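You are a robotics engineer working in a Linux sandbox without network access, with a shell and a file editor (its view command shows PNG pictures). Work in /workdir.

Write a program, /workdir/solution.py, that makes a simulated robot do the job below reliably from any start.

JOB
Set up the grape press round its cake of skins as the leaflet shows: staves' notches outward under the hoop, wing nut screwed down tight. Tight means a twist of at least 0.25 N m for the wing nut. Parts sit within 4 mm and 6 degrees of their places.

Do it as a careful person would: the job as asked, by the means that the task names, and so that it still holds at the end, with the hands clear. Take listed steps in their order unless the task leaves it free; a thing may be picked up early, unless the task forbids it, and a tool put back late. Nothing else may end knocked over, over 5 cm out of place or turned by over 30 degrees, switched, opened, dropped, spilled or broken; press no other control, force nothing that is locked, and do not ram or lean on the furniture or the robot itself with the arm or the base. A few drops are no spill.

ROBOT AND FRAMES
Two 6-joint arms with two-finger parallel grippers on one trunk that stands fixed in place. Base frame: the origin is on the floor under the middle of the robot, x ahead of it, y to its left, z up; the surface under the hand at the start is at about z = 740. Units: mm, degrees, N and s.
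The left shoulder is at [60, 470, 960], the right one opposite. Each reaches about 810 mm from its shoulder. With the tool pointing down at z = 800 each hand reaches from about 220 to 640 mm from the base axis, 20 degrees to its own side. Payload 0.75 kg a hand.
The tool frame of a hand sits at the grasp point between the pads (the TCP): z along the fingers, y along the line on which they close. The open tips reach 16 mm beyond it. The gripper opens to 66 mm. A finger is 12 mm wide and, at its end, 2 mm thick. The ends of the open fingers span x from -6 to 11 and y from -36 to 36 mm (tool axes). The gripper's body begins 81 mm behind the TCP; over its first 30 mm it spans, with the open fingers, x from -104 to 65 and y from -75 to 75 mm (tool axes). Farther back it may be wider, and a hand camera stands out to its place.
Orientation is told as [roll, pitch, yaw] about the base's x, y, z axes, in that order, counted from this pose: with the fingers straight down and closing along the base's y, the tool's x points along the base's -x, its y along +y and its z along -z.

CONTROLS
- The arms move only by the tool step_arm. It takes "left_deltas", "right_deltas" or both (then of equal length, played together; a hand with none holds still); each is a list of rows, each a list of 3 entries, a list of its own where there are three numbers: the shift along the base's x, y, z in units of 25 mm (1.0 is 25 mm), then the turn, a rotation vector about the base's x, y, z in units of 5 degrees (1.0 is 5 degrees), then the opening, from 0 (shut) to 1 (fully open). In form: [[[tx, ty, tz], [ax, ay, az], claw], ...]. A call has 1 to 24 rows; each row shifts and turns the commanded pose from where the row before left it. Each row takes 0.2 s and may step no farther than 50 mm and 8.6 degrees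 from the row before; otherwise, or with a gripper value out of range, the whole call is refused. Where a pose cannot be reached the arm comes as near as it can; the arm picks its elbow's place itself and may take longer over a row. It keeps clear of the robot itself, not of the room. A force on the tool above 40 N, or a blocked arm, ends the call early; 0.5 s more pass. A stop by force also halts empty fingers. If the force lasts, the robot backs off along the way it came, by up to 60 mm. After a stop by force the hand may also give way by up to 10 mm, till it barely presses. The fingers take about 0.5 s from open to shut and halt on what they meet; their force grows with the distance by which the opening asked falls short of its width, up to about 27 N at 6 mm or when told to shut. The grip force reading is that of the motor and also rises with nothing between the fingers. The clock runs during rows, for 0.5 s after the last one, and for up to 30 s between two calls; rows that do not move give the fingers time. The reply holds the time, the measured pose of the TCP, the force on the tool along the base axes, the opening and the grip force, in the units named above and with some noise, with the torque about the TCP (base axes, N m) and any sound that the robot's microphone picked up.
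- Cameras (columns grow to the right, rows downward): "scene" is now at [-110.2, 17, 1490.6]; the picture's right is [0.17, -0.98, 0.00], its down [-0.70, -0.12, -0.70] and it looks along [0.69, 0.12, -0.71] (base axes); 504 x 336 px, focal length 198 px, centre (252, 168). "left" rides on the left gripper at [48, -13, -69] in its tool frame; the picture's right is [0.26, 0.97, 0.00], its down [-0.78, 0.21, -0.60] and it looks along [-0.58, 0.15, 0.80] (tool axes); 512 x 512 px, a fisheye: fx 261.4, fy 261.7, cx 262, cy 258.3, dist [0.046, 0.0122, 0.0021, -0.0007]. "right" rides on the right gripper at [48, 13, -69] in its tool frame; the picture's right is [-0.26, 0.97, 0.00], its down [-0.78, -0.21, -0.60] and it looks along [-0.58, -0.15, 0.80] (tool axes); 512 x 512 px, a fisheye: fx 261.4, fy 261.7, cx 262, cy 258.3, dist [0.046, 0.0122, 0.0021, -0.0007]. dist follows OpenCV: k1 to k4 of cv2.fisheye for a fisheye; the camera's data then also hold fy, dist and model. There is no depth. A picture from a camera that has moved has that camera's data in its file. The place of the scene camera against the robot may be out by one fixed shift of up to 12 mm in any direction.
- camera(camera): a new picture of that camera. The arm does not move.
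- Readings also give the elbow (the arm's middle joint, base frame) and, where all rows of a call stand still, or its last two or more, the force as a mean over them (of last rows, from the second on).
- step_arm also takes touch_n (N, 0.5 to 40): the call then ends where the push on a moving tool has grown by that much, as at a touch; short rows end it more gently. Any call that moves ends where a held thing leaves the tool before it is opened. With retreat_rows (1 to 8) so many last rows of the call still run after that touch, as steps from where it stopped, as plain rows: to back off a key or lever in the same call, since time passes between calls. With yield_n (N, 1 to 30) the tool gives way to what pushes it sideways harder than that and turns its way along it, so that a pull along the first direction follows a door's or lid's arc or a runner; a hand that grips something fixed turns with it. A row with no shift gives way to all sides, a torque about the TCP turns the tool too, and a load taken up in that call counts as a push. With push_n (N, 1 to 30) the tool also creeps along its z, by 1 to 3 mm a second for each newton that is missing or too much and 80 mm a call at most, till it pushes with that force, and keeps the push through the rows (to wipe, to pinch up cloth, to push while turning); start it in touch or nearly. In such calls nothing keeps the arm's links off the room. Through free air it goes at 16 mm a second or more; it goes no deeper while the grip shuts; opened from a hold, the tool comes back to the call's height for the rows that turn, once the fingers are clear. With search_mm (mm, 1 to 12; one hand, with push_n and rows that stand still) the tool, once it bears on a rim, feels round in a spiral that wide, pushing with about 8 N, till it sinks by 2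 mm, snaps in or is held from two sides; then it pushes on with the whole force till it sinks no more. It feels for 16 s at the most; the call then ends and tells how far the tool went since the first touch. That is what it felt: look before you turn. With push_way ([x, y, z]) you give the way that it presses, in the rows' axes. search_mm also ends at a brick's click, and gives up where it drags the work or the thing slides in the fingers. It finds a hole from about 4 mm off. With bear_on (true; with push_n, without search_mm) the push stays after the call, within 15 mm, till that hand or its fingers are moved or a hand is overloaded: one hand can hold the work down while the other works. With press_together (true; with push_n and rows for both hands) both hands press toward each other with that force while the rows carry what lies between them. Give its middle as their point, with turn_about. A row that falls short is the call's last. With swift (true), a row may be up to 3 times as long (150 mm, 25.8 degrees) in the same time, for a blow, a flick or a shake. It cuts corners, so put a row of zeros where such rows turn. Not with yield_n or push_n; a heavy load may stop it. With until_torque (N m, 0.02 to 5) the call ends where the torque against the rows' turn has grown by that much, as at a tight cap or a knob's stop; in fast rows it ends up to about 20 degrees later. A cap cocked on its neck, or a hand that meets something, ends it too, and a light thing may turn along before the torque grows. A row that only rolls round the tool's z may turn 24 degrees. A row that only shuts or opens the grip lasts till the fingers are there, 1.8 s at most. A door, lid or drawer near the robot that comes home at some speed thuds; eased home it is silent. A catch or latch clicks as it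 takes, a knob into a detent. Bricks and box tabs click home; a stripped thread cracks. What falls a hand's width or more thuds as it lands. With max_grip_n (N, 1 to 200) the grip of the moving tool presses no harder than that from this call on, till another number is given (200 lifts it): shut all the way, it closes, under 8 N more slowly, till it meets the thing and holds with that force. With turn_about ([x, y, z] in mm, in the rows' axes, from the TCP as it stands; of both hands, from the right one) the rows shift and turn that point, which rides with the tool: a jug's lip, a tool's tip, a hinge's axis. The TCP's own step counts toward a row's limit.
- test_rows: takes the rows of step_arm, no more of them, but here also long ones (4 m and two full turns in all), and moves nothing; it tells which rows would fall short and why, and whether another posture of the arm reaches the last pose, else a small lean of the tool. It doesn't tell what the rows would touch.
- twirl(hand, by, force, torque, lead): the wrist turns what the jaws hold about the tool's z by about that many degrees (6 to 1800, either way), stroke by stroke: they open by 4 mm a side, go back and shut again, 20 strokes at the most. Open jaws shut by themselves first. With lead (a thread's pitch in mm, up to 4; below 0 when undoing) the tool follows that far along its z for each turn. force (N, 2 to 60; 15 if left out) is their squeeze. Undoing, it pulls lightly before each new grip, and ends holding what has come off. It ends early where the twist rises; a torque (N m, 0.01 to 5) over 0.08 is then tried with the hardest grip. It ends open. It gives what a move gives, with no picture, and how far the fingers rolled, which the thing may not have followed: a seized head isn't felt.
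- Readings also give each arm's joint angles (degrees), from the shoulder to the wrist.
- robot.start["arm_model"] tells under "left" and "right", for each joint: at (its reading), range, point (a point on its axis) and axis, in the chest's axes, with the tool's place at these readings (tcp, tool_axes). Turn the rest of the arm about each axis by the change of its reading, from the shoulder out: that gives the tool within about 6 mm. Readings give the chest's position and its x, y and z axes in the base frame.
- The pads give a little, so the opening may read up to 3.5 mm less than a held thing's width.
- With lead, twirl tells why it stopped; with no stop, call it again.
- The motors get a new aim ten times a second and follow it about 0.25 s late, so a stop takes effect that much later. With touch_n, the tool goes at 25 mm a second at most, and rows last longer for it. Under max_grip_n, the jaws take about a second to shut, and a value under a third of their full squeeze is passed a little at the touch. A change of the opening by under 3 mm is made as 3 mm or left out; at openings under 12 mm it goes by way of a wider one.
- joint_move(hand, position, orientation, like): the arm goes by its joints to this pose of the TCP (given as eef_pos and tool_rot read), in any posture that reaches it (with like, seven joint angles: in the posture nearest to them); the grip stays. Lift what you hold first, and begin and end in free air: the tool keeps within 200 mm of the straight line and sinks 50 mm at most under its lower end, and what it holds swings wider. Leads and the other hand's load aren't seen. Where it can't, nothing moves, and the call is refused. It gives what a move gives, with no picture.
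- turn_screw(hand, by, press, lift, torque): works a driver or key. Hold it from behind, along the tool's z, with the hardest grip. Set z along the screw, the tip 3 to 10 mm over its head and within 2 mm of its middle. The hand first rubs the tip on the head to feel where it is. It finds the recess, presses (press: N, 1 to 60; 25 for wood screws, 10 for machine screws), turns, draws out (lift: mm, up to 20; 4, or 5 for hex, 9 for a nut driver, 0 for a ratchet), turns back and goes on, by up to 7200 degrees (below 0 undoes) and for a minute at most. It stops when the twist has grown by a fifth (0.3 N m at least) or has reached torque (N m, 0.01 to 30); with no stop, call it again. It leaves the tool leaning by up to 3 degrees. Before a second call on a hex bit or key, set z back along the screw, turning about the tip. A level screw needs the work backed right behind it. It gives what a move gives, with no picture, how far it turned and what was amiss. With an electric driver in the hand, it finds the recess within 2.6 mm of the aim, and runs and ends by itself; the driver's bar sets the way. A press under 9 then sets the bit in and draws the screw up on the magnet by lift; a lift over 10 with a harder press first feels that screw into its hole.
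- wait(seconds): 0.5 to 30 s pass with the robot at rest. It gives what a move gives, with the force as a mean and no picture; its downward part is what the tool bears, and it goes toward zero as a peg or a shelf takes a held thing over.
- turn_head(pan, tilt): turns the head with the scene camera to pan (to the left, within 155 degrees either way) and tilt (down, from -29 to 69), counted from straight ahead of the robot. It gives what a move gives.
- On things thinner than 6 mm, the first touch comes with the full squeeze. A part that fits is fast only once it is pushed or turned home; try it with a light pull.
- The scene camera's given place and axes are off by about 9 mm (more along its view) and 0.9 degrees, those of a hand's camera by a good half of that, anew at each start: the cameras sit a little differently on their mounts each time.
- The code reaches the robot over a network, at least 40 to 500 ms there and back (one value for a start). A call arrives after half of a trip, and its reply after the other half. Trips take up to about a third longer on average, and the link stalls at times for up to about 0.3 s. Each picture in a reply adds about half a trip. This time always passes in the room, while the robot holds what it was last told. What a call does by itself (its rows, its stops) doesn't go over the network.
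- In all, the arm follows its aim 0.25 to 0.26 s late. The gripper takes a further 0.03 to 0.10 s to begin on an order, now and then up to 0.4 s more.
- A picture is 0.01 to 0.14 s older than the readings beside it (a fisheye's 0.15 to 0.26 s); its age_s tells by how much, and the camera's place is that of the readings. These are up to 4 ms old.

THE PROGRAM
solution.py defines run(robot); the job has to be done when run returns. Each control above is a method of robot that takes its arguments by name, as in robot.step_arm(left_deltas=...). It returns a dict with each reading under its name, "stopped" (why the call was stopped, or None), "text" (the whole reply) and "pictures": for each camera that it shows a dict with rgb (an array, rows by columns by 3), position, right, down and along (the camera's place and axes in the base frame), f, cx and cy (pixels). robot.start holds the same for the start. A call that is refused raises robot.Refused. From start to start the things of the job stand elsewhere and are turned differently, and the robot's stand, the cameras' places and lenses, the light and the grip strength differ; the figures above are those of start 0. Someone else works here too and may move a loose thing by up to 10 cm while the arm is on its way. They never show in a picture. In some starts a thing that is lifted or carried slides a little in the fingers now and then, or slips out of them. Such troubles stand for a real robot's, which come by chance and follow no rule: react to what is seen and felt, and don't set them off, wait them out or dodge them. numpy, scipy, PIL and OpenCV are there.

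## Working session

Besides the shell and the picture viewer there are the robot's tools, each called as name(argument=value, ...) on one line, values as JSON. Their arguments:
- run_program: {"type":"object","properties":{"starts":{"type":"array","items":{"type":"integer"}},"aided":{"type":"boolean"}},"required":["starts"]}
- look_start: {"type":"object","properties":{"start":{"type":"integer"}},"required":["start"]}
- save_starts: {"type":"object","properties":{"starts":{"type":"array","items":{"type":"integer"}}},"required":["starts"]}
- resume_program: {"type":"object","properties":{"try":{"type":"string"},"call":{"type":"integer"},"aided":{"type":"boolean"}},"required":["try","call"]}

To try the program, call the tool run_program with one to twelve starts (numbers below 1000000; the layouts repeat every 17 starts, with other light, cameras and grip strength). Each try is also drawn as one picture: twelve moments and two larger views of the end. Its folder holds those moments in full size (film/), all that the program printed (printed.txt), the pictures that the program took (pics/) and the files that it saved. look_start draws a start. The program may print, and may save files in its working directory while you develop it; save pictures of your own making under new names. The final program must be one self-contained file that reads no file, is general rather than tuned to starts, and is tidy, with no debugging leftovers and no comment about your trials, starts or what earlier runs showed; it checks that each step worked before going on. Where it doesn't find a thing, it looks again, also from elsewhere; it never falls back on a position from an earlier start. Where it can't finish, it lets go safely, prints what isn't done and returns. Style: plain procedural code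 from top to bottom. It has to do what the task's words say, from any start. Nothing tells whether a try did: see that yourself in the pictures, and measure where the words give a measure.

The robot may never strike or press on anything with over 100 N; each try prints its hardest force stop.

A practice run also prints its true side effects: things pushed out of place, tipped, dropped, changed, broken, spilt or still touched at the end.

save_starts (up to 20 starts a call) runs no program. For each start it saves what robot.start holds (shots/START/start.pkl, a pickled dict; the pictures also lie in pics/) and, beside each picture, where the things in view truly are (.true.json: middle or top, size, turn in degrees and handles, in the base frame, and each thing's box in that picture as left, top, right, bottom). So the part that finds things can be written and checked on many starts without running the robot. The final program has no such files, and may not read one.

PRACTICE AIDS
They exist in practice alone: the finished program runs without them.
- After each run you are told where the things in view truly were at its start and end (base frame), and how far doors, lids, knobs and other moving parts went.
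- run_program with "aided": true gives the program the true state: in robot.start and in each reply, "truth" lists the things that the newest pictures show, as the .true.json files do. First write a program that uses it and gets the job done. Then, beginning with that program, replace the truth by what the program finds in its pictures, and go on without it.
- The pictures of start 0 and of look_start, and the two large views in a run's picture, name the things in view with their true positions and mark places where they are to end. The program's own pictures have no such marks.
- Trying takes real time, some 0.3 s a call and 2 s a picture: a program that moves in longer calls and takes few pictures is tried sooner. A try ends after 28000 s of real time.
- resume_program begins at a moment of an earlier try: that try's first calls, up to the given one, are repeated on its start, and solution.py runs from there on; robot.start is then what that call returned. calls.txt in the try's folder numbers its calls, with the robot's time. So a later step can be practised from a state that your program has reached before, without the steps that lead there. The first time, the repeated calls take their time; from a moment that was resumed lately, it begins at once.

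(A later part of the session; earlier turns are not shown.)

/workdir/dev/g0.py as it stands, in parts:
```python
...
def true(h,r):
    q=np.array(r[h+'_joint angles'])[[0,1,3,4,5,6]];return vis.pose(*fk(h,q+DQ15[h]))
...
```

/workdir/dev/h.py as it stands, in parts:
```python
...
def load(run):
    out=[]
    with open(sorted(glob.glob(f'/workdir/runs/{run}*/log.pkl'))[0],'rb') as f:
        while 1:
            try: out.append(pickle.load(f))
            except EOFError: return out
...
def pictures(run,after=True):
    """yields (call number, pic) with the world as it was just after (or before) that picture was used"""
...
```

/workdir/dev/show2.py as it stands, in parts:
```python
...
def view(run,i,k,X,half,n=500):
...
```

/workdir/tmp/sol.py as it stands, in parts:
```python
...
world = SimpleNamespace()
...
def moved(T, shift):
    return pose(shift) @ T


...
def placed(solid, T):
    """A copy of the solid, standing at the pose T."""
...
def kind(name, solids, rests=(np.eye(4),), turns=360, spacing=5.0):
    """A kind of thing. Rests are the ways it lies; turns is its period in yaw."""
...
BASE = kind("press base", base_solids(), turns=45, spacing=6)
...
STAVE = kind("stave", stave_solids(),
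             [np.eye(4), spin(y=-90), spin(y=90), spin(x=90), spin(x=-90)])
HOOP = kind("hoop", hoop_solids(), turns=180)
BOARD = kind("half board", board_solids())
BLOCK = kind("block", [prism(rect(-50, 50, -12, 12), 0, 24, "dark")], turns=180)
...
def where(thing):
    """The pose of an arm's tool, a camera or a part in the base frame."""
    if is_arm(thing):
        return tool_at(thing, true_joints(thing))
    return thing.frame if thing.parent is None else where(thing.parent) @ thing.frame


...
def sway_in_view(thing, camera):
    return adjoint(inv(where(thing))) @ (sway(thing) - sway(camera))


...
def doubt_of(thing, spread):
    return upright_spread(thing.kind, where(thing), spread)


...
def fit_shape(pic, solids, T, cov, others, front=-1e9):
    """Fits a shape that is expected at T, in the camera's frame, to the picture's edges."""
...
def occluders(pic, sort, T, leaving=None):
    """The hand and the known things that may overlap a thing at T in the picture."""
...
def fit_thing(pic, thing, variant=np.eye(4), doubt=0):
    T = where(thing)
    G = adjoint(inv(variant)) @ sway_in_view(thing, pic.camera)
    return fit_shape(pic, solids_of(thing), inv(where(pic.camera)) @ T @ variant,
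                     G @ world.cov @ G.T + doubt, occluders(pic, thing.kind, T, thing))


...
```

```bash
cd /workdir; cat src/d_vision.py
```

```text
# ------------------------------------------------------------------ pictures

# Red against green, green against blue and brightness, as logarithms and counted
# from the table's colour: mean and spread for each stuff, in light and in shade.
TINTS = {
    "oak": [(0.25, 0.22, -0.55, 0.08, 0.15, 0.6), (0.19, 0.12, -0.1, 0.06, 0.1, 0.4),
            (0.34, 0.36, -1.3, 0.07, 0.18, 0.5)],
    "dark": [(0.17, 0.02, -0.47, 0.07, 0.12, 0.35), (0.29, 0.3, -1.25, 0.09, 0.18, 0.55)],
    "brass": [(0.06, 0.65, 0.1, 0.08, 0.2, 0.6), (0.17, 0.92, -0.7, 0.08, 0.25, 0.6)],
    "iron": [(-0.06, -0.16, -0.5, 0.06, 0.08, 0.35), (0, -0.08, -1.2, 0.12, 0.16, 0.55)],
    "red": [(0.7, -0.2, -0.4, 0.3, 0.15, 0.7), (0.95, 0, -1.4, 0.25, 0.2, 0.7)],
    "pine": [(0.06, 0.22, 0.1, 0.05, 0.09, 0.55), (0.11, 0.36, -0.65, 0.05, 0.1, 0.45)],
    "cake": [(0.25, -0.42, -0.5, 0.15, 0.15, 0.6)],
    "steel": [(-0.15, -0.25, 0.2, 0.1, 0.12, 0.8)],
    "rack": [(0.1, 0.17, 0.2, 0.05, 0.08, 0.5)],
    "finger": [(-0.15, -0.25, -0.9, 0.12, 0.15, 0.7)],
    "table": [(0, 0, 0, 0.05, 0.1, 0.6)],
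    "paper": [(-0.12, -0.17, 0.8, 0.06, 0.08, 0.3)],
    "blue": [(-0.65, -0.75, -0.3, 0.25, 0.25, 0.7)]}


def pixel(pic, points):
    """Where points of the camera's frame fall in the fisheye picture."""
    r = np.hypot(points[..., 0], points[..., 1]) + 1e-9
    angle = np.arctan2(r, points[..., 2])
    scale = angle * np.polyval(pic.bend, np.minimum(angle, 1.6) ** 2) / r
    return pic.centre + pic.focal * scale[..., None] * points[..., :2]


def sight(pic, uv):
    """The unit rays through these pixels."""
    xy = (uv - pic.centre) / pic.focal
    angle = bent = norm(xy, axis=-1, keepdims=True) + 1e-9
    for _ in range(6):
        angle = bent / np.polyval(pic.bend, angle ** 2)
    return np.concatenate([xy * np.sin(angle) / bent, np.cos(angle)], -1)


def in_picture(pic, uv):
    return ((uv > 3) & (uv < pic.size - 4)).all(-1) & (norm(uv - pic.centre, axis=-1) < 292)


def sample(image, uv):
    flat = uv.astype("f4").reshape(len(uv), -1, 2)
    values = cv2.remap(image, flat[..., 0], flat[..., 1], cv2.INTER_LINEAR,
                       borderMode=cv2.BORDER_REPLICATE)
    return values.reshape(uv.shape[:-1] + image.shape[2:])


def table_colour(pic, tint):
    grid = np.mgrid[250:650:6, -500:500:6, TABLE:TABLE + 1].reshape(3, -1).T
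    uv = pixel(pic, apply(inv(where(pic.camera)), grid))
    colours = sample(tint, uv[in_picture(pic, uv)])
    colours = colours[colours[:, 2] > np.median(colours[:, 2]) - 0.4]
    near = np.abs(colours[:, :2] - np.median(colours[:, :2], 0)).max(1) < 0.07
    return np.median(colours[near], 0)


def take_picture(arm):
    shot = world.robot.camera(camera=arm.side)["pictures"][arm.side]
    rgb = shot["rgb"].astype("f4")
    fade_play(arm)
    pic = SimpleNamespace(
        arm=arm, camera=arm.camera, size=np.array(rgb.shape[1::-1]), maps={},
        centre=np.array([shot["cx"], shot["cy"]]), focal=np.array([shot["f"], shot["fy"]]),
        bend=np.r_[shot["dist"][::-1], 1], smooth=cv2.GaussianBlur(rgb, (0, 0), 0.6),
        hand=fingertips(arm.width + 1) + finger_roots(arm.width))
    logs = np.log(cv2.GaussianBlur(rgb, (0, 0), 0.8) + 3)
    tint = np.dstack([logs[..., 0] - logs[..., 1], logs[..., 1] - logs[..., 2], logs.mean(2)])
    if arm.white is None:
        arm.white = table_colour(pic, tint)
    pic.tint = tint - arm.white
    return pic


def likeness(pic, stuff, blur=0):
    """For each pixel, from 0 to 1, how much its colour is that of the stuff."""
    if (stuff, blur) not in pic.maps:
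        if blur:
            pic.maps[stuff, blur] = cv2.GaussianBlur(likeness(pic, stuff), (0, 0), blur)
        else:
            off = np.min([np.square((pic.tint - tint[:3]) / tint[3:]) @ np.full(3, 1 / 3, "f4")
                          for tint in np.float32(TINTS[stuff])], 0)
            pic.maps[stuff, blur] = 1 / (1 + off * off * off)
    return pic.maps[stuff, blur]


# ------------------------------------------------------------------ fitting shapes

SURE_OF_FACING = 12


def crossing(solid, origin, rays):
    """Where rays enter and leave a convex solid, and the faces that they cross."""
    slope = rays @ solid.normals.T
    t = (solid.offsets - solid.normals @ origin) / np.where(np.abs(slope) < 1e-9, 1e-9, slope)
    enter, leave = np.where(slope < 0, t, -1e9), np.where(slope >= 0, t, 1e9)
    i, j, row = enter.argmax(1), leave.argmin(1), np.arange(len(rays))
    return enter[row, i], leave[row, j], solid.normals[i], -solid.normals[j]


def cast(scene, rays):
    """What the rays meet first among (solids, pose): depth, normal, stuff, index."""
    depth, normal = np.full(len(rays), 1e9), np.zeros((len(rays), 3))
    stuff, owner = np.full(len(rays), "", "U6"), np.full(len(rays), -1)
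    for index, (solids, T) in enumerate(scene):
        origin, local = -T[:3, 3] @ T[:3, :3], rays @ T[:3, :3]
        for solid in solids:
            way = solid.middle - origin
            limit = way @ way - solid.radius ** 2
            hit = np.flatnonzero(local @ way > (np.sqrt(limit) if limit > 0 else -1e9))
            if not len(hit):
                continue
            t, end, face, _ = crossing(solid, origin, local[hit])
            met = (t < end) & (t > 0)
            hit, t, end, face = hit[met], t[met], end[met], face[met]
            for hole in solid.holes:
                enter, leave, _, wall = crossing(hole, origin, local[hit])
                through = (enter <= t + 1e-3) & (leave > t)
                t[through], face[through] = leave[through], wall[through]
            first = t < np.minimum(end, depth[hit]) - 1e-3
            hit = hit[first]
            depth[hit], normal[hit] = t[first], face[first] @ T[:3, :3].T
            stuff[hit], owner[hit] = solid.stuff, index
    return depth, normal, stuff, owner


def outline(pic, solids, T, others, spacing):
    """Points on the visible edges of a shape, with the stuff on their two sides."""
    edges = np.vstack([solid.edges for solid in solids])
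    eye = -T[:3, 3] @ T[:3, :3]
    facing = ((eye - edges[:, :1]) * edges[:, 2:]).sum(2)
    sharp = (edges[:, 2] * edges[:, 3]).sum(1) < 0.9
    used = sharp | (facing.prod(1) < 0)
    edges, sharp = edges[used], sharp[used]
    ends = pixel(pic, apply(T, edges[:, :2]))
    run = np.r_[0, np.cumsum(np.minimum(norm(ends[:, 1] - ends[:, 0], axis=1), 500))]
    marks = np.arange(spacing / 2, run[-1], spacing)
    which = np.searchsorted(run, marks) - 1
    along = edges[which, 1] - edges[which, 0]
    points = edges[which, 0] + ((marks - run[which]) / np.diff(run)[which])[:, None] * along
    uv = pixel(pic, apply(T, points))
    across = (pixel(pic, apply(T, points + 1e-3 * along)) - uv)[:, ::-1] * [-1, 1]
    across /= norm(across, axis=1)[:, None] + 1e-12
    rays = sight(pic, np.vstack([uv - 0.3 * across, uv + 0.3 * across]))
    depth, normal, stuff, owner = [a.reshape((2, len(uv)) + a.shape[1:])
                                   for a in cast([(solids, T)] + others, rays)]
    step = ((normal[0] * normal[1]).sum(1) < 0.9) | (stuff[0] != stuff[1])
    step |= np.abs(depth[0] - depth[1]) > 6
    front = np.abs(depth.min(0) - norm(points - eye, axis=1)) < np.where(sharp[which], 2.5, 12)
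    front &= np.where(depth[0] < depth[1], owner[0], owner[1]) == 0
    seen = step & front & in_picture(pic, uv)
    points, uv = points[seen], uv[seen]
    shifts = np.stack([pixel(pic, apply(T, points + 0.01 * axis)) - uv for axis in np.eye(3)], -1)
    flow = 100 * np.concatenate([shifts, np.radians(np.cross(points[:, None], shifts))], -1)
    return SimpleNamespace(points=points, uv=uv, across=across[seen], flow=flow,
                           stuff=stuff[:, seen], own=owner[:, seen] == 0)


def contrast(pic, rim, twists, blur):
    """For each small move of the shape, how well its outline encloses its colours."""
    score = np.zeros(len(twists))
    for stuff in set(rim.stuff[rim.own].tolist()):
        side = (rim.stuff[1] == stuff) * 1.0 - (rim.stuff[0] == stuff)
        border = side != 0
        if border.any():
            uv = rim.uv[border] + np.moveaxis(rim.flow[border] @ twists.T, 2, 0)
            inward = rim.across[border] * side[border, None] * (1.5 + 0.7 * blur)
            image = likeness(pic, stuff, blur)
            gain = (sample(image, uv + inward) - sample(image, uv - inward)).sum(1)
            score += gain * (0.4 if stuff in ("iron", "steel") else 1)
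    return score


def edge_peaks(pic, rim, reach):
    """The picture's edges across each outline point: offsets and credibilities."""
    s = np.arange(-reach - 1, reach + 1.01, 0.5)
    line = rim.uv[:, None] + s[:, None] * rim.across[:, None]
    aside = 1.2 * rim.across[:, None, ::-1] * [1, -1]
    colour = sum(sample(pic.smooth, line + k * aside) for k in (-1, 0, 1)) / 3
    change, level = colour[:, 4:] - colour[:, :-4], (colour[:, 4:] + colour[:, :-4]) / 2 + 12
    length = norm(level, axis=2)
    plain = (change * level).sum(2) / length
    size = np.sqrt(np.maximum(9 * np.square(change).sum(2) - 8 * plain ** 2, 0))
    before, here, after = size[:, :-2], size[:, 1:-1], size[:, 2:]
    peak = (here > before) & (here >= after)
    offset = s[3:-3] + peak * 0.25 * (before - after) / np.minimum(before - 2 * here + after, -1e-9)
    credit = peak * np.clip((here / length[:, 1:-1] - 0.03) / 0.15, 0, 1)
    for stuff in set(rim.stuff[rim.own].tolist()):
        for side, sign in ((0, -1), (1, 1)):
            mine = (rim.stuff[side] == stuff) & rim.own[side]
            if mine.any():
                spot, inward = line[mine, 3:-3], sign * rim.across[mine, None]
                inner = sample(likeness(pic, stuff), spot + 2 * inward)
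                outer = sample(likeness(pic, stuff), spot - 2.5 * inward)
                outer *= (rim.stuff[1 - side, mine] != stuff)[:, None]
                credit[mine] *= (0.15 + 0.85 * inner) * (1 - 0.7 * outer)
    return offset, credit


def rough_fit(pic, solids, T, cov, others):
    """Samples poses round T and keeps those that enclose the right colours."""
    twist, spread = np.zeros(6), cov
    for _ in range(6):
        rim = outline(pic, solids, T @ nudge(twist), others, 7)
        if len(rim.uv) < 6:
            break
        doubt = np.sqrt(np.einsum("pij,jk,pik->", rim.flow, spread, rim.flow) / len(rim.uv))
        if doubt < 2.5:
            break
        tries = world.dice.standard_normal((600, 6)) @ np.linalg.cholesky(spread).T
        score = contrast(pic, rim, tries, 5 if doubt > 16 else 3 if doubt > 7 else 1.5)
        score -= 0.15 * ((twist + tries) @ inv(cov) * (twist + tries)).sum(1)
        best = tries[np.argsort(-score)[:20]]
        twist, spread = twist + best.mean(0), 1.5 * np.cov(best.T) + 0.03 * spread
    return twist


def fit_shape(pic, solids, T, cov, others, front=-1e9):
    """Fits a shape that is expected at T, in the camera's frame, to the picture's edges."""
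    cov = cov + 1e-4 * np.eye(6)
    twist = rough_fit(pic, solids, T, cov, others)
    for blurs in ((3, 2, 1.4), (1.4, 1, 0.7)):
        rim = outline(pic, solids, T @ nudge(twist), others, 3)
        if len(rim.uv) < 15:
            return None
        offset, credit = edge_peaks(pic, rim, int(2.5 * blurs[0]) + 1)
        credit *= rim.points[:, 2:] > front
        slope, step = (rim.across[:, :, None] * rim.flow).sum(1), np.zeros(6)
        for blur in np.repeat(blurs, 3):
            odds = credit * np.exp(-0.5 * np.square((offset - (slope @ step)[:, None]) / blur))
            total = odds.sum(1) + 1e-9
            trust, error = total / (total + 0.12), (odds * offset).sum(1) / total
            weight = slope.T @ (slope * trust[:, None]) / max(blur, 1) ** 2
            pull = slope.T @ (trust * error) / max(blur, 1) ** 2
            step = solve(weight + inv(cov), pull - solve(cov, twist))
        twist, pull = twist + step, pull - weight @ step
    moved_uv = rim.uv + rim.flow @ step
    fill = np.zeros(rim.own.shape)
    for side, sign in ((0, -1), (1, 1)):
        for stuff in set(rim.stuff[side, rim.own[side]].tolist()):
            inner = sample(likeness(pic, stuff), moved_uv + 1.5 * sign * rim.across)
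            fill[side] += inner * (rim.stuff[side] == stuff)
    damping = inv(np.eye(6) + 0.02 * weight)
    enclosed = contrast(pic, rim, step[None], 0)[0]
    return SimpleNamespace(
        weight=damping @ weight, pull=damping @ pull, count=len(trust), view=T @ nudge(twist),
        edges=trust.mean(), fill=fill[rim.own].mean(),
        merit=(trust - 0.4).sum() + enclosed / 2)


def occluders(pic, sort, T, leaving=None):
    """The hand and the known things that may overlap a thing at T in the picture."""
    to_camera = inv(where(pic.camera))
    scene = [(pic.hand, inv(pic.camera.frame)), (PLATFORM.solids, to_camera)]
    way = apply(to_camera @ T, sort.middle)
    for thing in world.things:
        if leaving is None or (thing is not leaving and thing.parent is not leaving):
            view = to_camera @ where(thing)
            other = apply(view, thing.kind.middle)
            span = sort.radius / norm(way) + thing.kind.radius / norm(other)
            if norm(way / norm(way) - other / norm(other)) < 1.2 * span:
                scene.append((thing.kind.solids, view))
    return scene


def solids_of(thing):
    """The shape of a thing, together with the parts that are seated on it."""
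    return thing.kind.solids + [placed(solid, part.frame) for part in world.things
                                if part.parent is thing for solid in part.kind.solids]


def fit_thing(pic, thing, variant=np.eye(4), doubt=0):
    T = where(thing)
    G = adjoint(inv(variant)) @ sway_in_view(thing, pic.camera)
    return fit_shape(pic, solids_of(thing), inv(where(pic.camera)) @ T @ variant,
                     G @ world.cov @ G.T + doubt, occluders(pic, thing.kind, T, thing))


def convincing(fit, edges=0.46, fill=0.45):
    return fit is not None and fit.edges > edges and fit.fill > fill


def check_facing(pic, stave, fit):
    """Weighs the fit of a stave against its half turns, and turns it if one fits better."""
    axes = np.eye(3) if abs(where(stave)[2, 2]) < 0.5 else [UP]
    flips = [pose(STAVE.middle, 180 * axis) @ pose(-STAVE.middle) for axis in axes]
    rivals = [(fit_thing(pic, stave, flip), flip) for flip in flips]
    rival, flip = max(rivals, key=lambda entry: entry[0].merit if entry[0] else 0)
    stave.facing += fit.merit - (rival.merit if rival else 0)
    if stave.facing >= 0:
        return fit
    put(stave, where(stave) @ flip, stave.parent, [3, 3, 0.5, 0.5, 0.5, 3])
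    stave.facing = -stave.facing
    return fit_thing(pic, stave)


def track(pic, thing, doubts=()):
    """Fits a known thing to the picture and, if it is there, updates the filter.

    Doubts are covariances of moves that it may have made; one is taken if it fits much better.
    """
    bar = (0.39, 0.3) if doubts else (0.46, 0.45)
    fit, taken = fit_thing(pic, thing), 0
    for doubt in doubts:
        rival = fit_thing(pic, thing, doubt=doubt)
        if convincing(rival, *bar) and (fit is None or rival.merit > fit.merit + abs(fit.merit) / 12 + 2):
            fit, taken = rival, doubt
    if not convincing(fit, *bar):
        return False
    world.cov[thing.at, thing.at] += taken
    if thing.kind is STAVE and thing.parent is None and thing.facing < 3 * SURE_OF_FACING:
        fit = check_facing(pic, thing, fit)
        if not convincing(fit, *bar):
            return False
    absorb(thing, pic.camera, fit)
    thing.misses, thing.sightings = 0, thing.sightings + 1
    return True


def calibrate_mount(pic):
    """Finds how the camera sits on the hand from where it sees the fingertips."""
    tips = SimpleNamespace(frame=np.eye(4), parent=pic.arm, at=new_unknowns(np.zeros(6)))
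    G = sway_in_view(tips, pic.camera)
    fits = [fit_shape(pic, fingertips(pic.arm.width), inv(pic.camera.frame),
                      G @ world.cov @ G.T, [], front=-20) for _ in range(3)]
    absorb(tips, pic.camera, max(fits, key=lambda fit: fit.merit))


# ------------------------------------------------------------------ finding things

def unexplained(pic, stuff, leaving):
    """The likeness to a stuff, made neutral where the hand and known things are."""
    image = likeness(pic, stuff, 1).copy()
    to_camera = inv(where(pic.camera))
    scene = [(thing.kind.solids, to_camera @ where(thing)) for thing in world.things
             if thing is not leaving]
    mask = np.zeros(image.shape, "u1")
    for solids, T in scene + [(pic.hand, inv(pic.camera.frame))]:
        for solid in solids:
            if solid.stuff == "rack" and stuff == "oak":
                continue
            points = apply(T, np.linspace(solid.edges[:, 0], solid.edges[:, 1], 6).reshape(-1, 3))
            points = points[points[:, 2] > 0]
            if len(points):
                cv2.fillConvexPoly(mask, cv2.convexHull(pixel(pic, points).astype("i4")), 1)
    image[cv2.dilate(mask, np.ones((3, 3))) > 0] = 0.25
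    return image


def candidates(pic, sort, rest, area, leaving=None):
    """Places on the table where the colours suggest a thing of this kind."""
    cell = max(3.0, sort.radius / 25)
    xs, ys = np.arange(area[0], area[1], cell), np.arange(area[2], area[3], cell)
    middle = apply(rest, sort.middle) * [1, 1, 0]
    body = apply(rest, sort.marks) - middle
    levels = np.quantile(body[:, 2], [0.15, 0.4, 0.65, 0.9])
    layer_of = np.abs(body[:, 2:] - levels).argmin(1)
    image, to_camera = unexplained(pic, sort.stuff, leaving), inv(where(pic.camera))
    layers = []
    for level in levels:
        grid = np.stack(np.meshgrid(xs, ys, [TABLE + level], indexing="ij"), -1)[:, :, 0]
        uv = pixel(pic, apply(to_camera, grid))
        layers.append(np.where(in_picture(pic, uv), sample(image, uv), 0.1).astype("f4"))
    half = int(sort.radius / cell) + 2
    yaws = np.arange(0, sort.turns, 15)
    scores = np.zeros((len(yaws), len(xs), len(ys)), "f4")
    for score, yaw in zip(scores, yaws):
        cells = np.round(apply(spin(z=yaw), body)[:, :2] / cell).astype(int) + half
        for k, layer in enumerate(layers):
            kernel = np.zeros((2 * half + 1,) * 2, "f4")
            np.add.at(kernel, tuple(cells[layer_of == k].T), 1 / len(body))
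            score += cv2.filter2D(layer, -1, kernel, borderType=cv2.BORDER_CONSTANT)
    best = scores.max(0)
    peaks = np.argwhere((best == cv2.dilate(best, np.ones((9, 9)))) & (best > 0.42))
    return [(best[i, j], pose((xs[i], ys[j], TABLE), (0, 0, yaws[scores[:, i, j].argmax()]))
             @ moved(rest, -middle)) for i, j in peaks]


def best_turn(pic, sort, T, spread, leaving=None):
    """Tries a thing near T at all yaws, and gives the best fit of all."""
    to_camera, others = inv(where(pic.camera)), occluders(pic, sort, T, leaving)
    axis = pose(apply(T, sort.middle))
    step = max(30, sort.turns / 8) if sort.turns > 45 else 15
    tries = []
    for yaw in np.arange(0, sort.turns, step):
        turned = axis @ spin(z=yaw) @ inv(axis) @ T
        cov = upright_spread(sort, turned, np.r_[spread[:5], step / 3]) + 1e-4 * np.eye(6)
        rim = outline(pic, sort.solids, to_camera @ turned, others, 5)
        if len(rim.uv) >= 10:
            twists = world.dice.standard_normal((300, 6)) @ np.linalg.cholesky(cov).T
            tries.append((contrast(pic, rim, twists, 1.5).max(), turned, cov))
    tries.sort(key=lambda entry: -entry[0])
    fits = [fit_shape(pic, sort.solids, to_camera @ turned, cov, others)
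            for _, turned, cov in tries[:4]]
    return max(filter(None, fits), key=lambda fit: fit.merit, default=None)


def overlaps(sort, T, thing):
    points = apply(inv(where(thing)) @ T, sort.cloud[::5])
    return any((outside(solid, points) < -2).mean() > 0.15 for solid in thing.kind.solids)


def seek(pic, sort, wanted):
    """Adds up to so many new things of this kind that the picture shows."""
    camera, area = where(pic.camera), (world.table_edge, *TABLE_AREA[1:])
    places = sorted(((score - 0.1 * (rest is not sort.rests[0]), T) for rest in sort.rests
                     for score, T in candidates(pic, sort, rest, area)
                     if norm(T[:3, 3] - camera[:3, 3]) < range_of(sort)), key=lambda p: -p[0])
    doubt = max(5, sort.radius / 12)
    fits = [best_turn(pic, sort, T, np.array([doubt, doubt, 2, 0.7, 0.7, 8]))
            for _, T in places[:2 * wanted + 3]]
    for fit in sorted((fit for fit in fits if convincing(fit, 0.56)), key=lambda fit: -fit.merit):
        T = camera @ fit.view
        on_table = apply(T, sort.middle)[0] > world.table_edge
        if wanted and on_table and not any(overlaps(sort, T, thing) for thing in world.things):
            thing = new_thing(sort, T)
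            world.things.append(thing)
            put(thing, resting(sort, T), None, [1.6 * doubt, 1.6 * doubt, 0.3, 0.2, 0.2, 4])
            if track(pic, thing):
                wanted -= 1
            else:
                world.things.pop()


def range_of(sort):
    """How far off a thing of this kind can still be made out."""
    return 380 + 2.5 * sort.radius + 300 * (sort is JUG)


def resting(sort, T):
    """The pose nearest to T in which the thing lies squarely on the table."""
    rest = max(sort.rests, key=lambda R: R[2, :3] @ T[2, :3])
    level = spin(z=heading((T @ inv(rest))[:3, 0])) @ rest
    shift = apply(T, sort.middle) - apply(level, sort.middle)
    return moved(level, (shift[0], shift[1], TABLE))


def find_base(pic):
    """Finds the press base anywhere in the picture, even with an uncalibrated arm."""
    base = world.base
    places = sorted(candidates(pic, BASE, np.eye(4), TABLE_AREA, base), key=lambda p: -p[0])
    fits = [best_turn(pic, BASE, T, np.array([10, 10, 15, 3, 3, 8]), base) for _, T in places[:2]]
    fit = max(filter(convincing, fits), key=lambda fit: fit.merit, default=None)
    if fit is None:
        return False
    T = where(pic.camera) @ fit.view
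    yaw = heading((inv(where(base)) @ T)[:3, 0])
    fit.view = fit.view @ spin(z=wrap(yaw, 45) - yaw)
    loosen(base, [50, 50, 0, 0, 0, 10])
    fit.weight, fit.pull = np.diag([0.1, 0.1, 0.1, 1, 1, 1]), np.zeros(6)
    absorb(base, pic.camera, fit)
    return track(pic, base)


def note_table_edge(pic):
    """Adds to the evidence for where, ahead of the robot, the table's colour begins."""
    grid = np.moveaxis(np.mgrid[130:430:3, -450:450:10, TABLE:TABLE + 1][..., 0], 0, -1)
    uv = pixel(pic, apply(inv(where(pic.camera)), grid))
    seen = in_picture(pic, uv)
    world.edge_votes += np.array([seen * (sample(likeness(pic, "table"), uv) > 0.5), seen]).sum(2)
    share = world.edge_votes[0] / (world.edge_votes[1] + 20)
    world.table_edge = grid[np.argmax(share > 0.45 * share.max()), 0, 0]


def in_sight(pic, thing, farthest):
    """The share of a thing that the picture should show."""
    T = where(thing)
    points = apply(inv(where(pic.camera)) @ T, thing.kind.cloud[::len(thing.kind.cloud) // 40])
    distance = norm(points, axis=1)
    framed = in_picture(pic, pixel(pic, points)) & (distance < farthest)
    if not framed.any():
        return 0.0
    depth = cast(occluders(pic, thing.kind, T, thing), points / distance[:, None])[0]
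    return (framed & (depth > distance - 3)).mean()


def things_of(sort):
    return [thing for thing in world.things if thing.kind is sort]


def take_stock(pic):
    """Follows the known things in a picture, drops those that are gone, and seeks the missing."""
    eye = where(pic.camera)[:3, 3]
    for thing in sorted(world.things, key=lambda thing: norm(middle_of(thing) - eye)):
        if thing.kind is BASE or thing.parent is not None:
            continue
        share = in_sight(pic, thing, range_of(thing.kind))
        if share > 0.4 and not track(pic, thing) and share > 0.7:
            thing.misses += 1
            if thing.misses >= min(thing.sightings, 2):
                world.things.remove(thing)
    note_table_edge(pic)
    for sort, count in STOCK:
        missing = count - sum(thing.sightings > 1 for thing in things_of(sort))
        if missing > 0:
            seek(pic, sort, missing)
```

```bash
cd /workdir; cat runs/028_start19/printed.txt | cut -c1-230 | head -70; ls runs/028_start19; cat dev/pv.py dev/ft.py dev/ed.py dev/build.py
```

```text
[404 713s]   leans [ 3.6  0.2  0.4 -0.5  0.7  1.8  2.   2.9] 1.5/2 -0.2/0 0.0/0 -0.2/1 0.7/0 -0.2/0 0.7/1 1.8/2
[410 731s]   leans [ 3.6  0.1  0.5 -0.4  0.9  1.8  2.   3.4] 1.5/2 -0.2/0 0.0/0 -0.2/1 0.7/0 -0.2/0 0.7/1 1.8/2
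[420 749s]   pushed [ 0.9  0.4 -1.  -0.1 -0.3  0.2] [ 4.5  7.1 -0.6]
[426 761s]   leans [ 0.8 -0.1  0.9  1.3  1.2  2.4  2.   2.3] 0.0/0 -0.2/0 0.0/0 0.8/0 0.7/1 0.8/0 0.7/1 0.8/1
[439 786s]   pushed [0.9 0.4 0.6 0.  0.  0.1] [ 4.6 -6.8 -1.1]
[444 794s]   leans [0.6 0.4 0.6 0.5 0.6 0.5 1.4 1.4] 0.0/0 -0.2/0 0.0/0 -0.2/0 0.7/0 -0.2/0 0.7/1 0.8/1
[444 794s] base [376. -11.] -95.0 est[-1.9  0.5] 61/0 61/0 60/1 61/0 61/0 60/0 60/1 61/0 hoop(1,-1,115,-1,0)
[444 794s] half board right 14 lean 30.0 turn 0 cost 5.6  [ 450.9 -392.2  759.2]
[460 820s]   pick True 13.0 [-0.9 -0.1  0.1  0.6  0.   0. ] [-0.4  0.5 -3.5]
[467 832s]   aligned [-1.4  0.7 34.9  0.4 -0.1  0.3] [ 0.8  0.6 -3.5] [-0.5 -0.1  0.   0.4 -0.4 -0.1]
[469 835s]   lower 23 [-1.3  0.2 25.2] [-1.2  0.4 25.9 -0.1 -0.2  0.1] [0.7 2.3 1.3]
[471 838s]   lower 11 [-0.   0.9 12.8] [-0.   0.  12.1 -0.2 -0.   0.2] [ 0.5 -1.4  0.9]
[473 841s]   lower -1 [-0.5  0.1  2.3] [-0.5 -0.3  2.1 -0.4 -0.   0.1] [-0.1 -0.6  1.5]
[476 845s]   seated? [-0.7  0.1  0.7 -0.8 -0.   0.3] ('true-base', array([  1.,  27., 120.]), 85.0, 0, 'est', array([  2.1,  26.7, 117.7]))
[476 845s] checkpoint bo0
[476 845s] half board right 14 lean 20.0 turn 15 cost 9.9  [ 429.9 -172.9  759.2]
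[489 863s]   pick True 13.0 [-0.5 -0.3 -1.2 -0.3 -0.1 -0.5] [-0.1  0.1 -4.1]
[497 873s]   aligned [-2.2  0.4 36.8 -0.1  0.3 -0.4] [-0.2 -0.9 -3.1] [-0.5 -0.2 -1.3 -0.  -0.1 -0.4]
[499 876s]   lower 23 [-1.1 -0.1 22.7] [-1.  -0.3 23.4  0.1  0.   0. ] [0.4 0.9 1.3]
[501 879s]   lower 11 [ 0.5  0.5 11.2] [ 0.2  0.7 10.8  0.3  0.1  0.3] [ 1.  -0.4  1.8]
[503 882s]   lower -1 [ 0.7 -0.3  2.2] [ 0.5 -0.1  2.2  0.8  0.5  0. ] [-3.1 -5.4  6.8]
[506 886s]   seated? [ 0.7 -0.2  0.2  0.5  0.3 -0.6] ('true-base', array([ -4., -28., 120.]), -95.0, 0, 'est', array([ -2.4, -28.1, 117.2]))
[506 886s] checkpoint bo1
[506 886s] block right 24 lean 10.0 turn 0 cost 4.7  [ 535.1 -280.4  751.4]
[521 905s]   pick True 22.9 [-0.4 -0.7  0.2  0.3 -0.4 -0.5] [ 0.1  1.2 -3.6]
[535 923s]   aligned [ 0.4  0.7 11.7 -0.4 -0.1 -0.2] [ 4.7  4.6 -1.1] [-0.5 -1.1  0.6 -0.6 -0.6 -0.2]
[537 926s]   lower -1 [-0.2  1.1 -0.3] [-0.4  1.2  0.  -0.4 -0.1 -0.2] [1.1 0.7 1.2]
[539 928s]   lower -1 [-0.3  0.9 -2.5] [-0.4  0.7  0.7 -0.5 -0.1 -0. ] [ 6.7  5.5 -0.9]
[542 932s]   seated? [ 1.3  0.1  0.6  0.3 -0.2 -2.1] ('true-base', array([ 20.,  -5., 148.]), 84.0, 0, 'est', array([ 21.6,  -2.9, 145.5]))
[542 932s] checkpoint bl0
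[542 932s] block right 24 lean 10.0 turn 0 cost 4.8  [ 303.6 -528.9  751.5]
[556 951s]   pick True 22.9 [-1.6 -1.3  2.7 -0.7 -0.6 -0.8] [-0.4  0.6 -3.4]
[566 967s]   aligned [ 0.5 -0.6 12.3 -0.5 -0.1 -0.1] [-3.8 -4.7 -2. ] [-1.7 -1.4  2.8 -0.6 -0.7 -0.6]
[568 970s]   lower -1 [ 0.1 -0.2 -0.5] [ 0.2  0.  -0.3 -0.1 -0.2  0.2] [ 1.  -0.4  1.7]
[570 971s]   PRESS NOT SEEN
[577 981s]   PRESS NOT SEEN
[585 990s]   PRESS NOT SEEN
[590 998s]   PRESS NOT SEEN
[595 1005s]   PRESS NOT SEEN
[595 1005s] FAILED
calls.txt
ck_bl0.pkl
ck_bo0.pkl
ck_bo1.pkl
film
film.png
log.pkl
pics
printed.txt
solution.py
"""pv.py run first last [zoom half-size] [cols] [size]: pictures of these calls with the estimates"""
from h import *
a=sys.argv;lo,hi=int(a[2]),int(a[3]);z=int(a[4]) if len(a)>4 else 256;c=int(a[5]) if len(a)>5 else 4;size=int(a[6]) if len(a)>6 else 1400//c;ims=[]
for n,get in pictures(a[1]):
    if lo<=n<=hi:
        pic=get();h=pic.arm.held
        im=drawn(pic,[] if 'raw' in a else None,size,None if z==256 else (pixel(pic,apply(inv(where(pic.camera)),middle_of(h) if h else apply(where(pic.arm),PAD))),z));cv2.putText(im,str(n),(3,14),0,.5,(255,255,0));ims.append(im)
sheet(ims,min(c,len(ims)))
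"""ft.py run n...: fit numbers of held thing and base, before the picture was used"""
from h import *
for n,get in pictures(sys.argv[1],after=False):
    if str(n) in sys.argv[2:]:
        pic=get()
        for t in (pic.arm.held,world.base):
            if t is None: continue
            f=fit_thing(pic,t);print(n,t.kind.name,f"share {in_sight(pic,t,600):.2f}",f and f"n {f.count} edges {f.edges:.2f} fill {f.fill:.2f} merit {f.merit:.0f}")
def sub(f,a,b):
    f='/workdir/src/'+[x for x in __import__('os').listdir('/workdir/src') if x.startswith(f)][0]
    s=open(f).read(); assert s.count(a)==1,(f,s.count(a),a); open(f,'w').write(s.replace(a,b))
def redo(f,name,new):
    """replaces the function of this name"""
    import re
    f='/workdir/src/'+[x for x in __import__('os').listdir('/workdir/src') if x.startswith(f)][0]
    s=open(f).read(); m=re.search(r'^def '+name+r'\(.*?(?=\n\n\n|\n\Z)',s,re.S|re.M); assert m,name
    open(f,'w').write(s[:m.start()]+new.strip('\n')+s[m.end():] if new else s[:m.start()].rstrip('\n')+s[m.end():])
"""python3 dev/build.py [extra.py ...]: joins src/*.py (+ dev extras) into solution.py"""
import glob,sys
def source(extras=()):
    s=''.join(open(f).read() for f in sorted(glob.glob('/workdir/src/*.py'))+list(extras))
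    return s if extras else ''.join(l for l in s.splitlines(True) if not l.rstrip().endswith('#DEV'))
if __name__=='__main__':
    head="import os; os.environ['OPENBLAS_NUM_THREADS']='1'\n" if sys.argv[1:] else ''
    open('/workdir/solution.py','w').write(head+source(sys.argv[1:]))
```

View /workdir/start0/pics/000_scene.png

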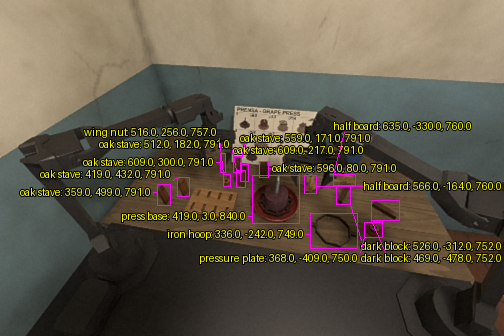

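```bash
cd /workdir/dev; cat h.py; python3 ft.py 028_start19 539 566 568 570 577; python3 pv.py 028_start19 566 570 256 3 460
```

```text
"""offline harness: from h import *; sol = the solution's namespace"""
import os; os.environ['OPENBLAS_NUM_THREADS']='1'
import sys,pickle,time,glob; sys.path.insert(0,'/workdir/dev')
import build
open(f'/workdir/tmp/sol{os.getpid()}','w').write(build.source(['/workdir/dev/rec.py']));os.replace(f'/workdir/tmp/sol{os.getpid()}','/workdir/tmp/sol.py');sys.path.insert(0,'/workdir/tmp')
from sol import *
import sol
cv2.setNumThreads(1)
def load(run):
    out=[]
    with open(sorted(glob.glob(f'/workdir/runs/{run}*/log.pkl'))[0],'rb') as f:
        while 1:
            try: out.append(pickle.load(f))
            except EOFError: return out
def drawn(pic,things=None,size=512,box=None):
    im=(255*(pic.smooth[:,:,::-1]/255.)**0.65).astype('u1')
    c,h=(np.array([256,256.]),256) if box is None else box
    s=size/(2*h);M=np.array([[s,0,size/2-s*c[0]],[0,s,size/2-s*c[1]]]);im=cv2.warpAffine(im,M,(size,size),flags=cv2.INTER_CUBIC if s>1 else cv2.INTER_AREA)
    for t in world.things if things is None else things:
        T=where(t);r=outline(pic,t.kind.solids,inv(where(pic.camera))@T,occluders(pic,t.kind,T,t),4 if s<2 else 2.5)
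        for u in r.uv@M[:,:2].T+M[:,2]: cv2.circle(im,(int(round(u[0])),int(round(u[1]))),0 if s<3 else 1,(0,255,0),-1)
    return im[::-1,::-1].copy()
def sheet(ims,c,name='/workdir/tmp/a.png'):
    ims=list(ims)
    while len(ims)%c: ims.append(ims[0]*0)
    cv2.imwrite(name,np.vstack([np.hstack(ims[i:i+c]) for i in range(0,len(ims),c)]))
def pictures(run,after=True):
    """yields (call number, pic) with the world as it was just after (or before) that picture was used"""
    L=load(run)
    for i,(name,k,r) in enumerate(L):
        if name=='camera' and L[i-1][0]=='world':
            n=L[i-1][1]['n']+1;b=L[i+1][2] if after and i+1<len(L) and L[i+1][2] else L[i-1][2]
            def get(b=b,r=r,k=k,pre=L[i-1][2]):
                load_world(pre);reads=[(a.read,a.width) for a in world.arms];load_world(b)
                for a,(rd,w) in zip(world.arms,reads): a.read,a.width=rd,w
                arm=world.arms[k['camera']=='right'];world.robot=SimpleNamespace(camera=lambda camera:r,truth=r.get('truth'),n=n,last=r)
                keep=sol.fade_play
                if b is not pre: sol.fade_play=lambda arm:None
                pic=take_picture(arm);sol.fade_play=keep;return pic
            yield n,get
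539 block share 0.95 n 210 edges 0.58 fill 0.59 merit 57
539 press base share 0.49 n 1523 edges 0.50 fill 0.75 merit 348
566 block share 0.90 n 204 edges 0.78 fill 0.74 merit 107
566 press base share 0.61 n 1030 edges 0.41 fill 0.51 merit 62
568 block share 0.85 n 196 edges 0.77 fill 0.71 merit 101
568 press base share 0.61 n 1085 edges 0.39 fill 0.49 merit 53
570 block share 0.85 n 192 edges 0.76 fill 0.67 merit 104
570 press base share 0.61 n 1122 edges 0.36 fill 0.49 merit 9
577 block share 0.85 n 203 edges 0.76 fill 0.72 merit 103
577 press base share 0.61 n 1077 edges 0.38 fill 0.51 merit 30
```

View /workdir/tmp/a.png

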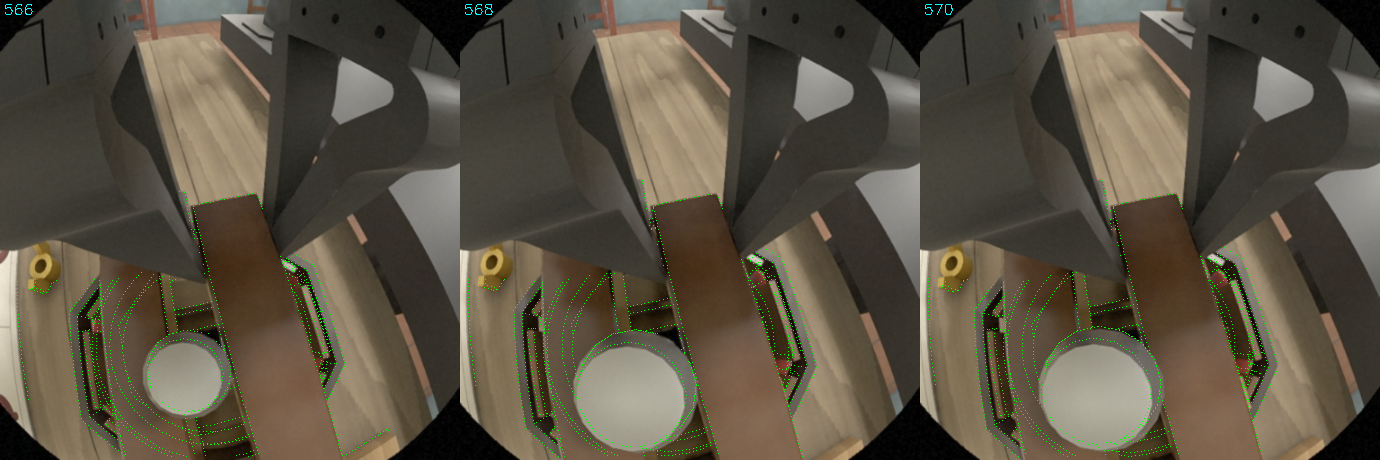

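```bash
cd /workdir/dev; cat > /workdir/tmp/x.py <<'E'
import sys; sys.path.insert(0,'/workdir/dev')
from h import *
# heights of seated parts against the bare base + staves, and scores of a displaced press
for n,get in pictures('028_start19',after=False):
    if n in (476,506,523,542,558,566,570,577,590):
        pic=get();b=world.base;o=[]
        f=fit_thing(pic,b)
        if f is None: continue
        for d in ((25,0),(0,25),(-40,-30)):
            keep=b.frame;b.frame=moved(keep,(*d,0));g=fit_thing(pic,b,doubt=doubt_of(b,[4,4,0,0,0,3]));b.frame=keep
            o.append(g and f"{g.edges:.2f}/{g.fill:.2f}")
        kids=[t for t in world.things if t.parent is b and t.kind in(BOARD,BLOCK)]
        low=[s for t in world.things if t.parent is b and t.kind in (STAVE,HOOP) for s in [placed(x,t.frame) for x in t.kind.solids]]+BASE.solids
        G=sway_in_view(b,pic.camera);cam=inv(where(pic.camera))
        f0=fit_shape(pic,low,cam@where(b),G@world.cov@G.T,occluders(pic,BASE,where(b),b)+[(t.kind.solids,cam@where(t)) for t in kids])
        r=[]
        for t in kids:
            g=fit_shape(pic,t.kind.solids,f0.view@t.frame,doubt_of(t,[1.5,1.5,3,.1,.1,2]),occluders(pic,t.kind,where(t),t))
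            if g: r.append(f"{t.kind.name[:2]} {(inv(f0.view)@g.view)[:3,3]} {g.edges:.2f}")
        print(n,f"{f.edges:.2f}/{f.fill:.2f}",o,f"low {f0.edges:.2f}",*r)
E
python3 /workdir/tmp/x.py; python3 - <<'E'
import json,glob
d=json.load(open(sorted(glob.glob('/workdir/shots/*/pics/*scene*.true.json'))[0]))
seen=set()
for t in (d if isinstance(d,list) else d.get('things',d)):
    if t['name'] not in seen: seen.add(t['name']);print(t)
E
```

```text
476 0.57/0.65 ['0.16/0.42', '0.20/0.39', '0.10/0.23'] low 0.63 ha [-0.8  0.1 99.4] 0.70
506 0.42/0.68 ['0.19/0.48', '0.43/0.69', '0.07/0.25'] low 0.52 ha [ 1.2 -0.2 99.8] 0.78 ha [ 0.9  2.7 99.5] 0.74
542 0.46/0.68 ['0.43/0.67', '0.21/0.51', '0.09/0.27'] low 0.54 ha [ 0.4  0.9 99.6] 0.69 bl [ 22.3  -0.9 134.3] 0.77 ha [-0.4  2.5 99.9] 0.62
566 0.41/0.51 ['0.06/0.26', '0.24/0.33', '0.08/0.25'] low 0.46 ha [-0.5 -1.  97.9] 0.27 bl [ 23.1  -1.4 129.4] 0.59 ha [ -0.1   0.9 101.9] 0.48
570 0.36/0.49 ['0.09/0.24', '0.22/0.34', '0.08/0.25'] low 0.43 ha [-0.1 -0.7 98.3] 0.28 bl [ 22.3  -1.3 132.1] 0.54 ha [-0.3  2.6 98.6] 0.42
577 0.38/0.51 ['0.28/0.48', '0.21/0.35', '0.08/0.25'] low 0.43 ha [ 0.3 -1.  97.5] 0.24 bl [ 22.6  -1.3 130.5] 0.57 ha [ -0.5   1.  101.5] 0.51
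590 0.39/0.52 ['0.20/0.49', '0.22/0.35', '0.07/0.24'] low 0.45 ha [-0.  -1.2 97.6] 0.25 bl [ 22.8  -1.3 130.2] 0.58 ha [ -0.1   1.3 100.8] 0.57
{'name': 'press base', 'centre': [419.0, 3.0, 840.0], 'size': [204.0, 204.0, 201.0], 'yaw': -100.0, 'tilt': 0, 'foot_top_z': [740.0, 941.0], 'box': [252, 175, 299, 223]}
{'name': 'oak stave', 'centre': [609.0, 217.0, 791.0], 'size': [12.0, 38.0, 102.0], 'yaw': -164.0, 'tilt': 0, 'foot_top_z': [740.0, 842.0], 'box': [233, 156, 241, 172]}
{'name': 'iron hoop', 'centre': [336.0, -242.0, 749.0], 'size': [181.0, 134.0, 18.0], 'yaw': 84.0, 'tilt': 0, 'foot_top_z': [740.0, 758.0], 'box': [310, 213, 357, 248]}
{'name': 'half board', 'centre': [566.0, -164.0, 760.0], 'size': [52.0, 105.0, 41.0], 'yaw': -99.0, 'tilt': 0, 'foot_top_z': [740.0, 781.0], 'box': [304, 175, 316, 193]}
{'name': 'dark block', 'centre': [526.0, -312.0, 752.0], 'size': [100.0, 24.0, 24.0], 'yaw': -29.0, 'tilt': 0, 'foot_top_z': [740.0, 764.0], 'box': [336, 186, 350, 204]}
{'name': 'pressure plate', 'centre': [368.0, -409.0, 750.0], 'size': [68.0, 68.0, 20.0], 'yaw': -166.0, 'tilt': 0, 'foot_top_z': [740.0, 760.0], 'box': [364, 222, 382, 237]}
{'name': 'wing nut', 'centre': [516.0, 256.0, 757.0], 'size': [60.0, 32.0, 34.0], 'yaw': -6.0, 'tilt': 0, 'foot_top_z': [740.0, 774.0], 'box': [223, 174, 230, 186]}
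```

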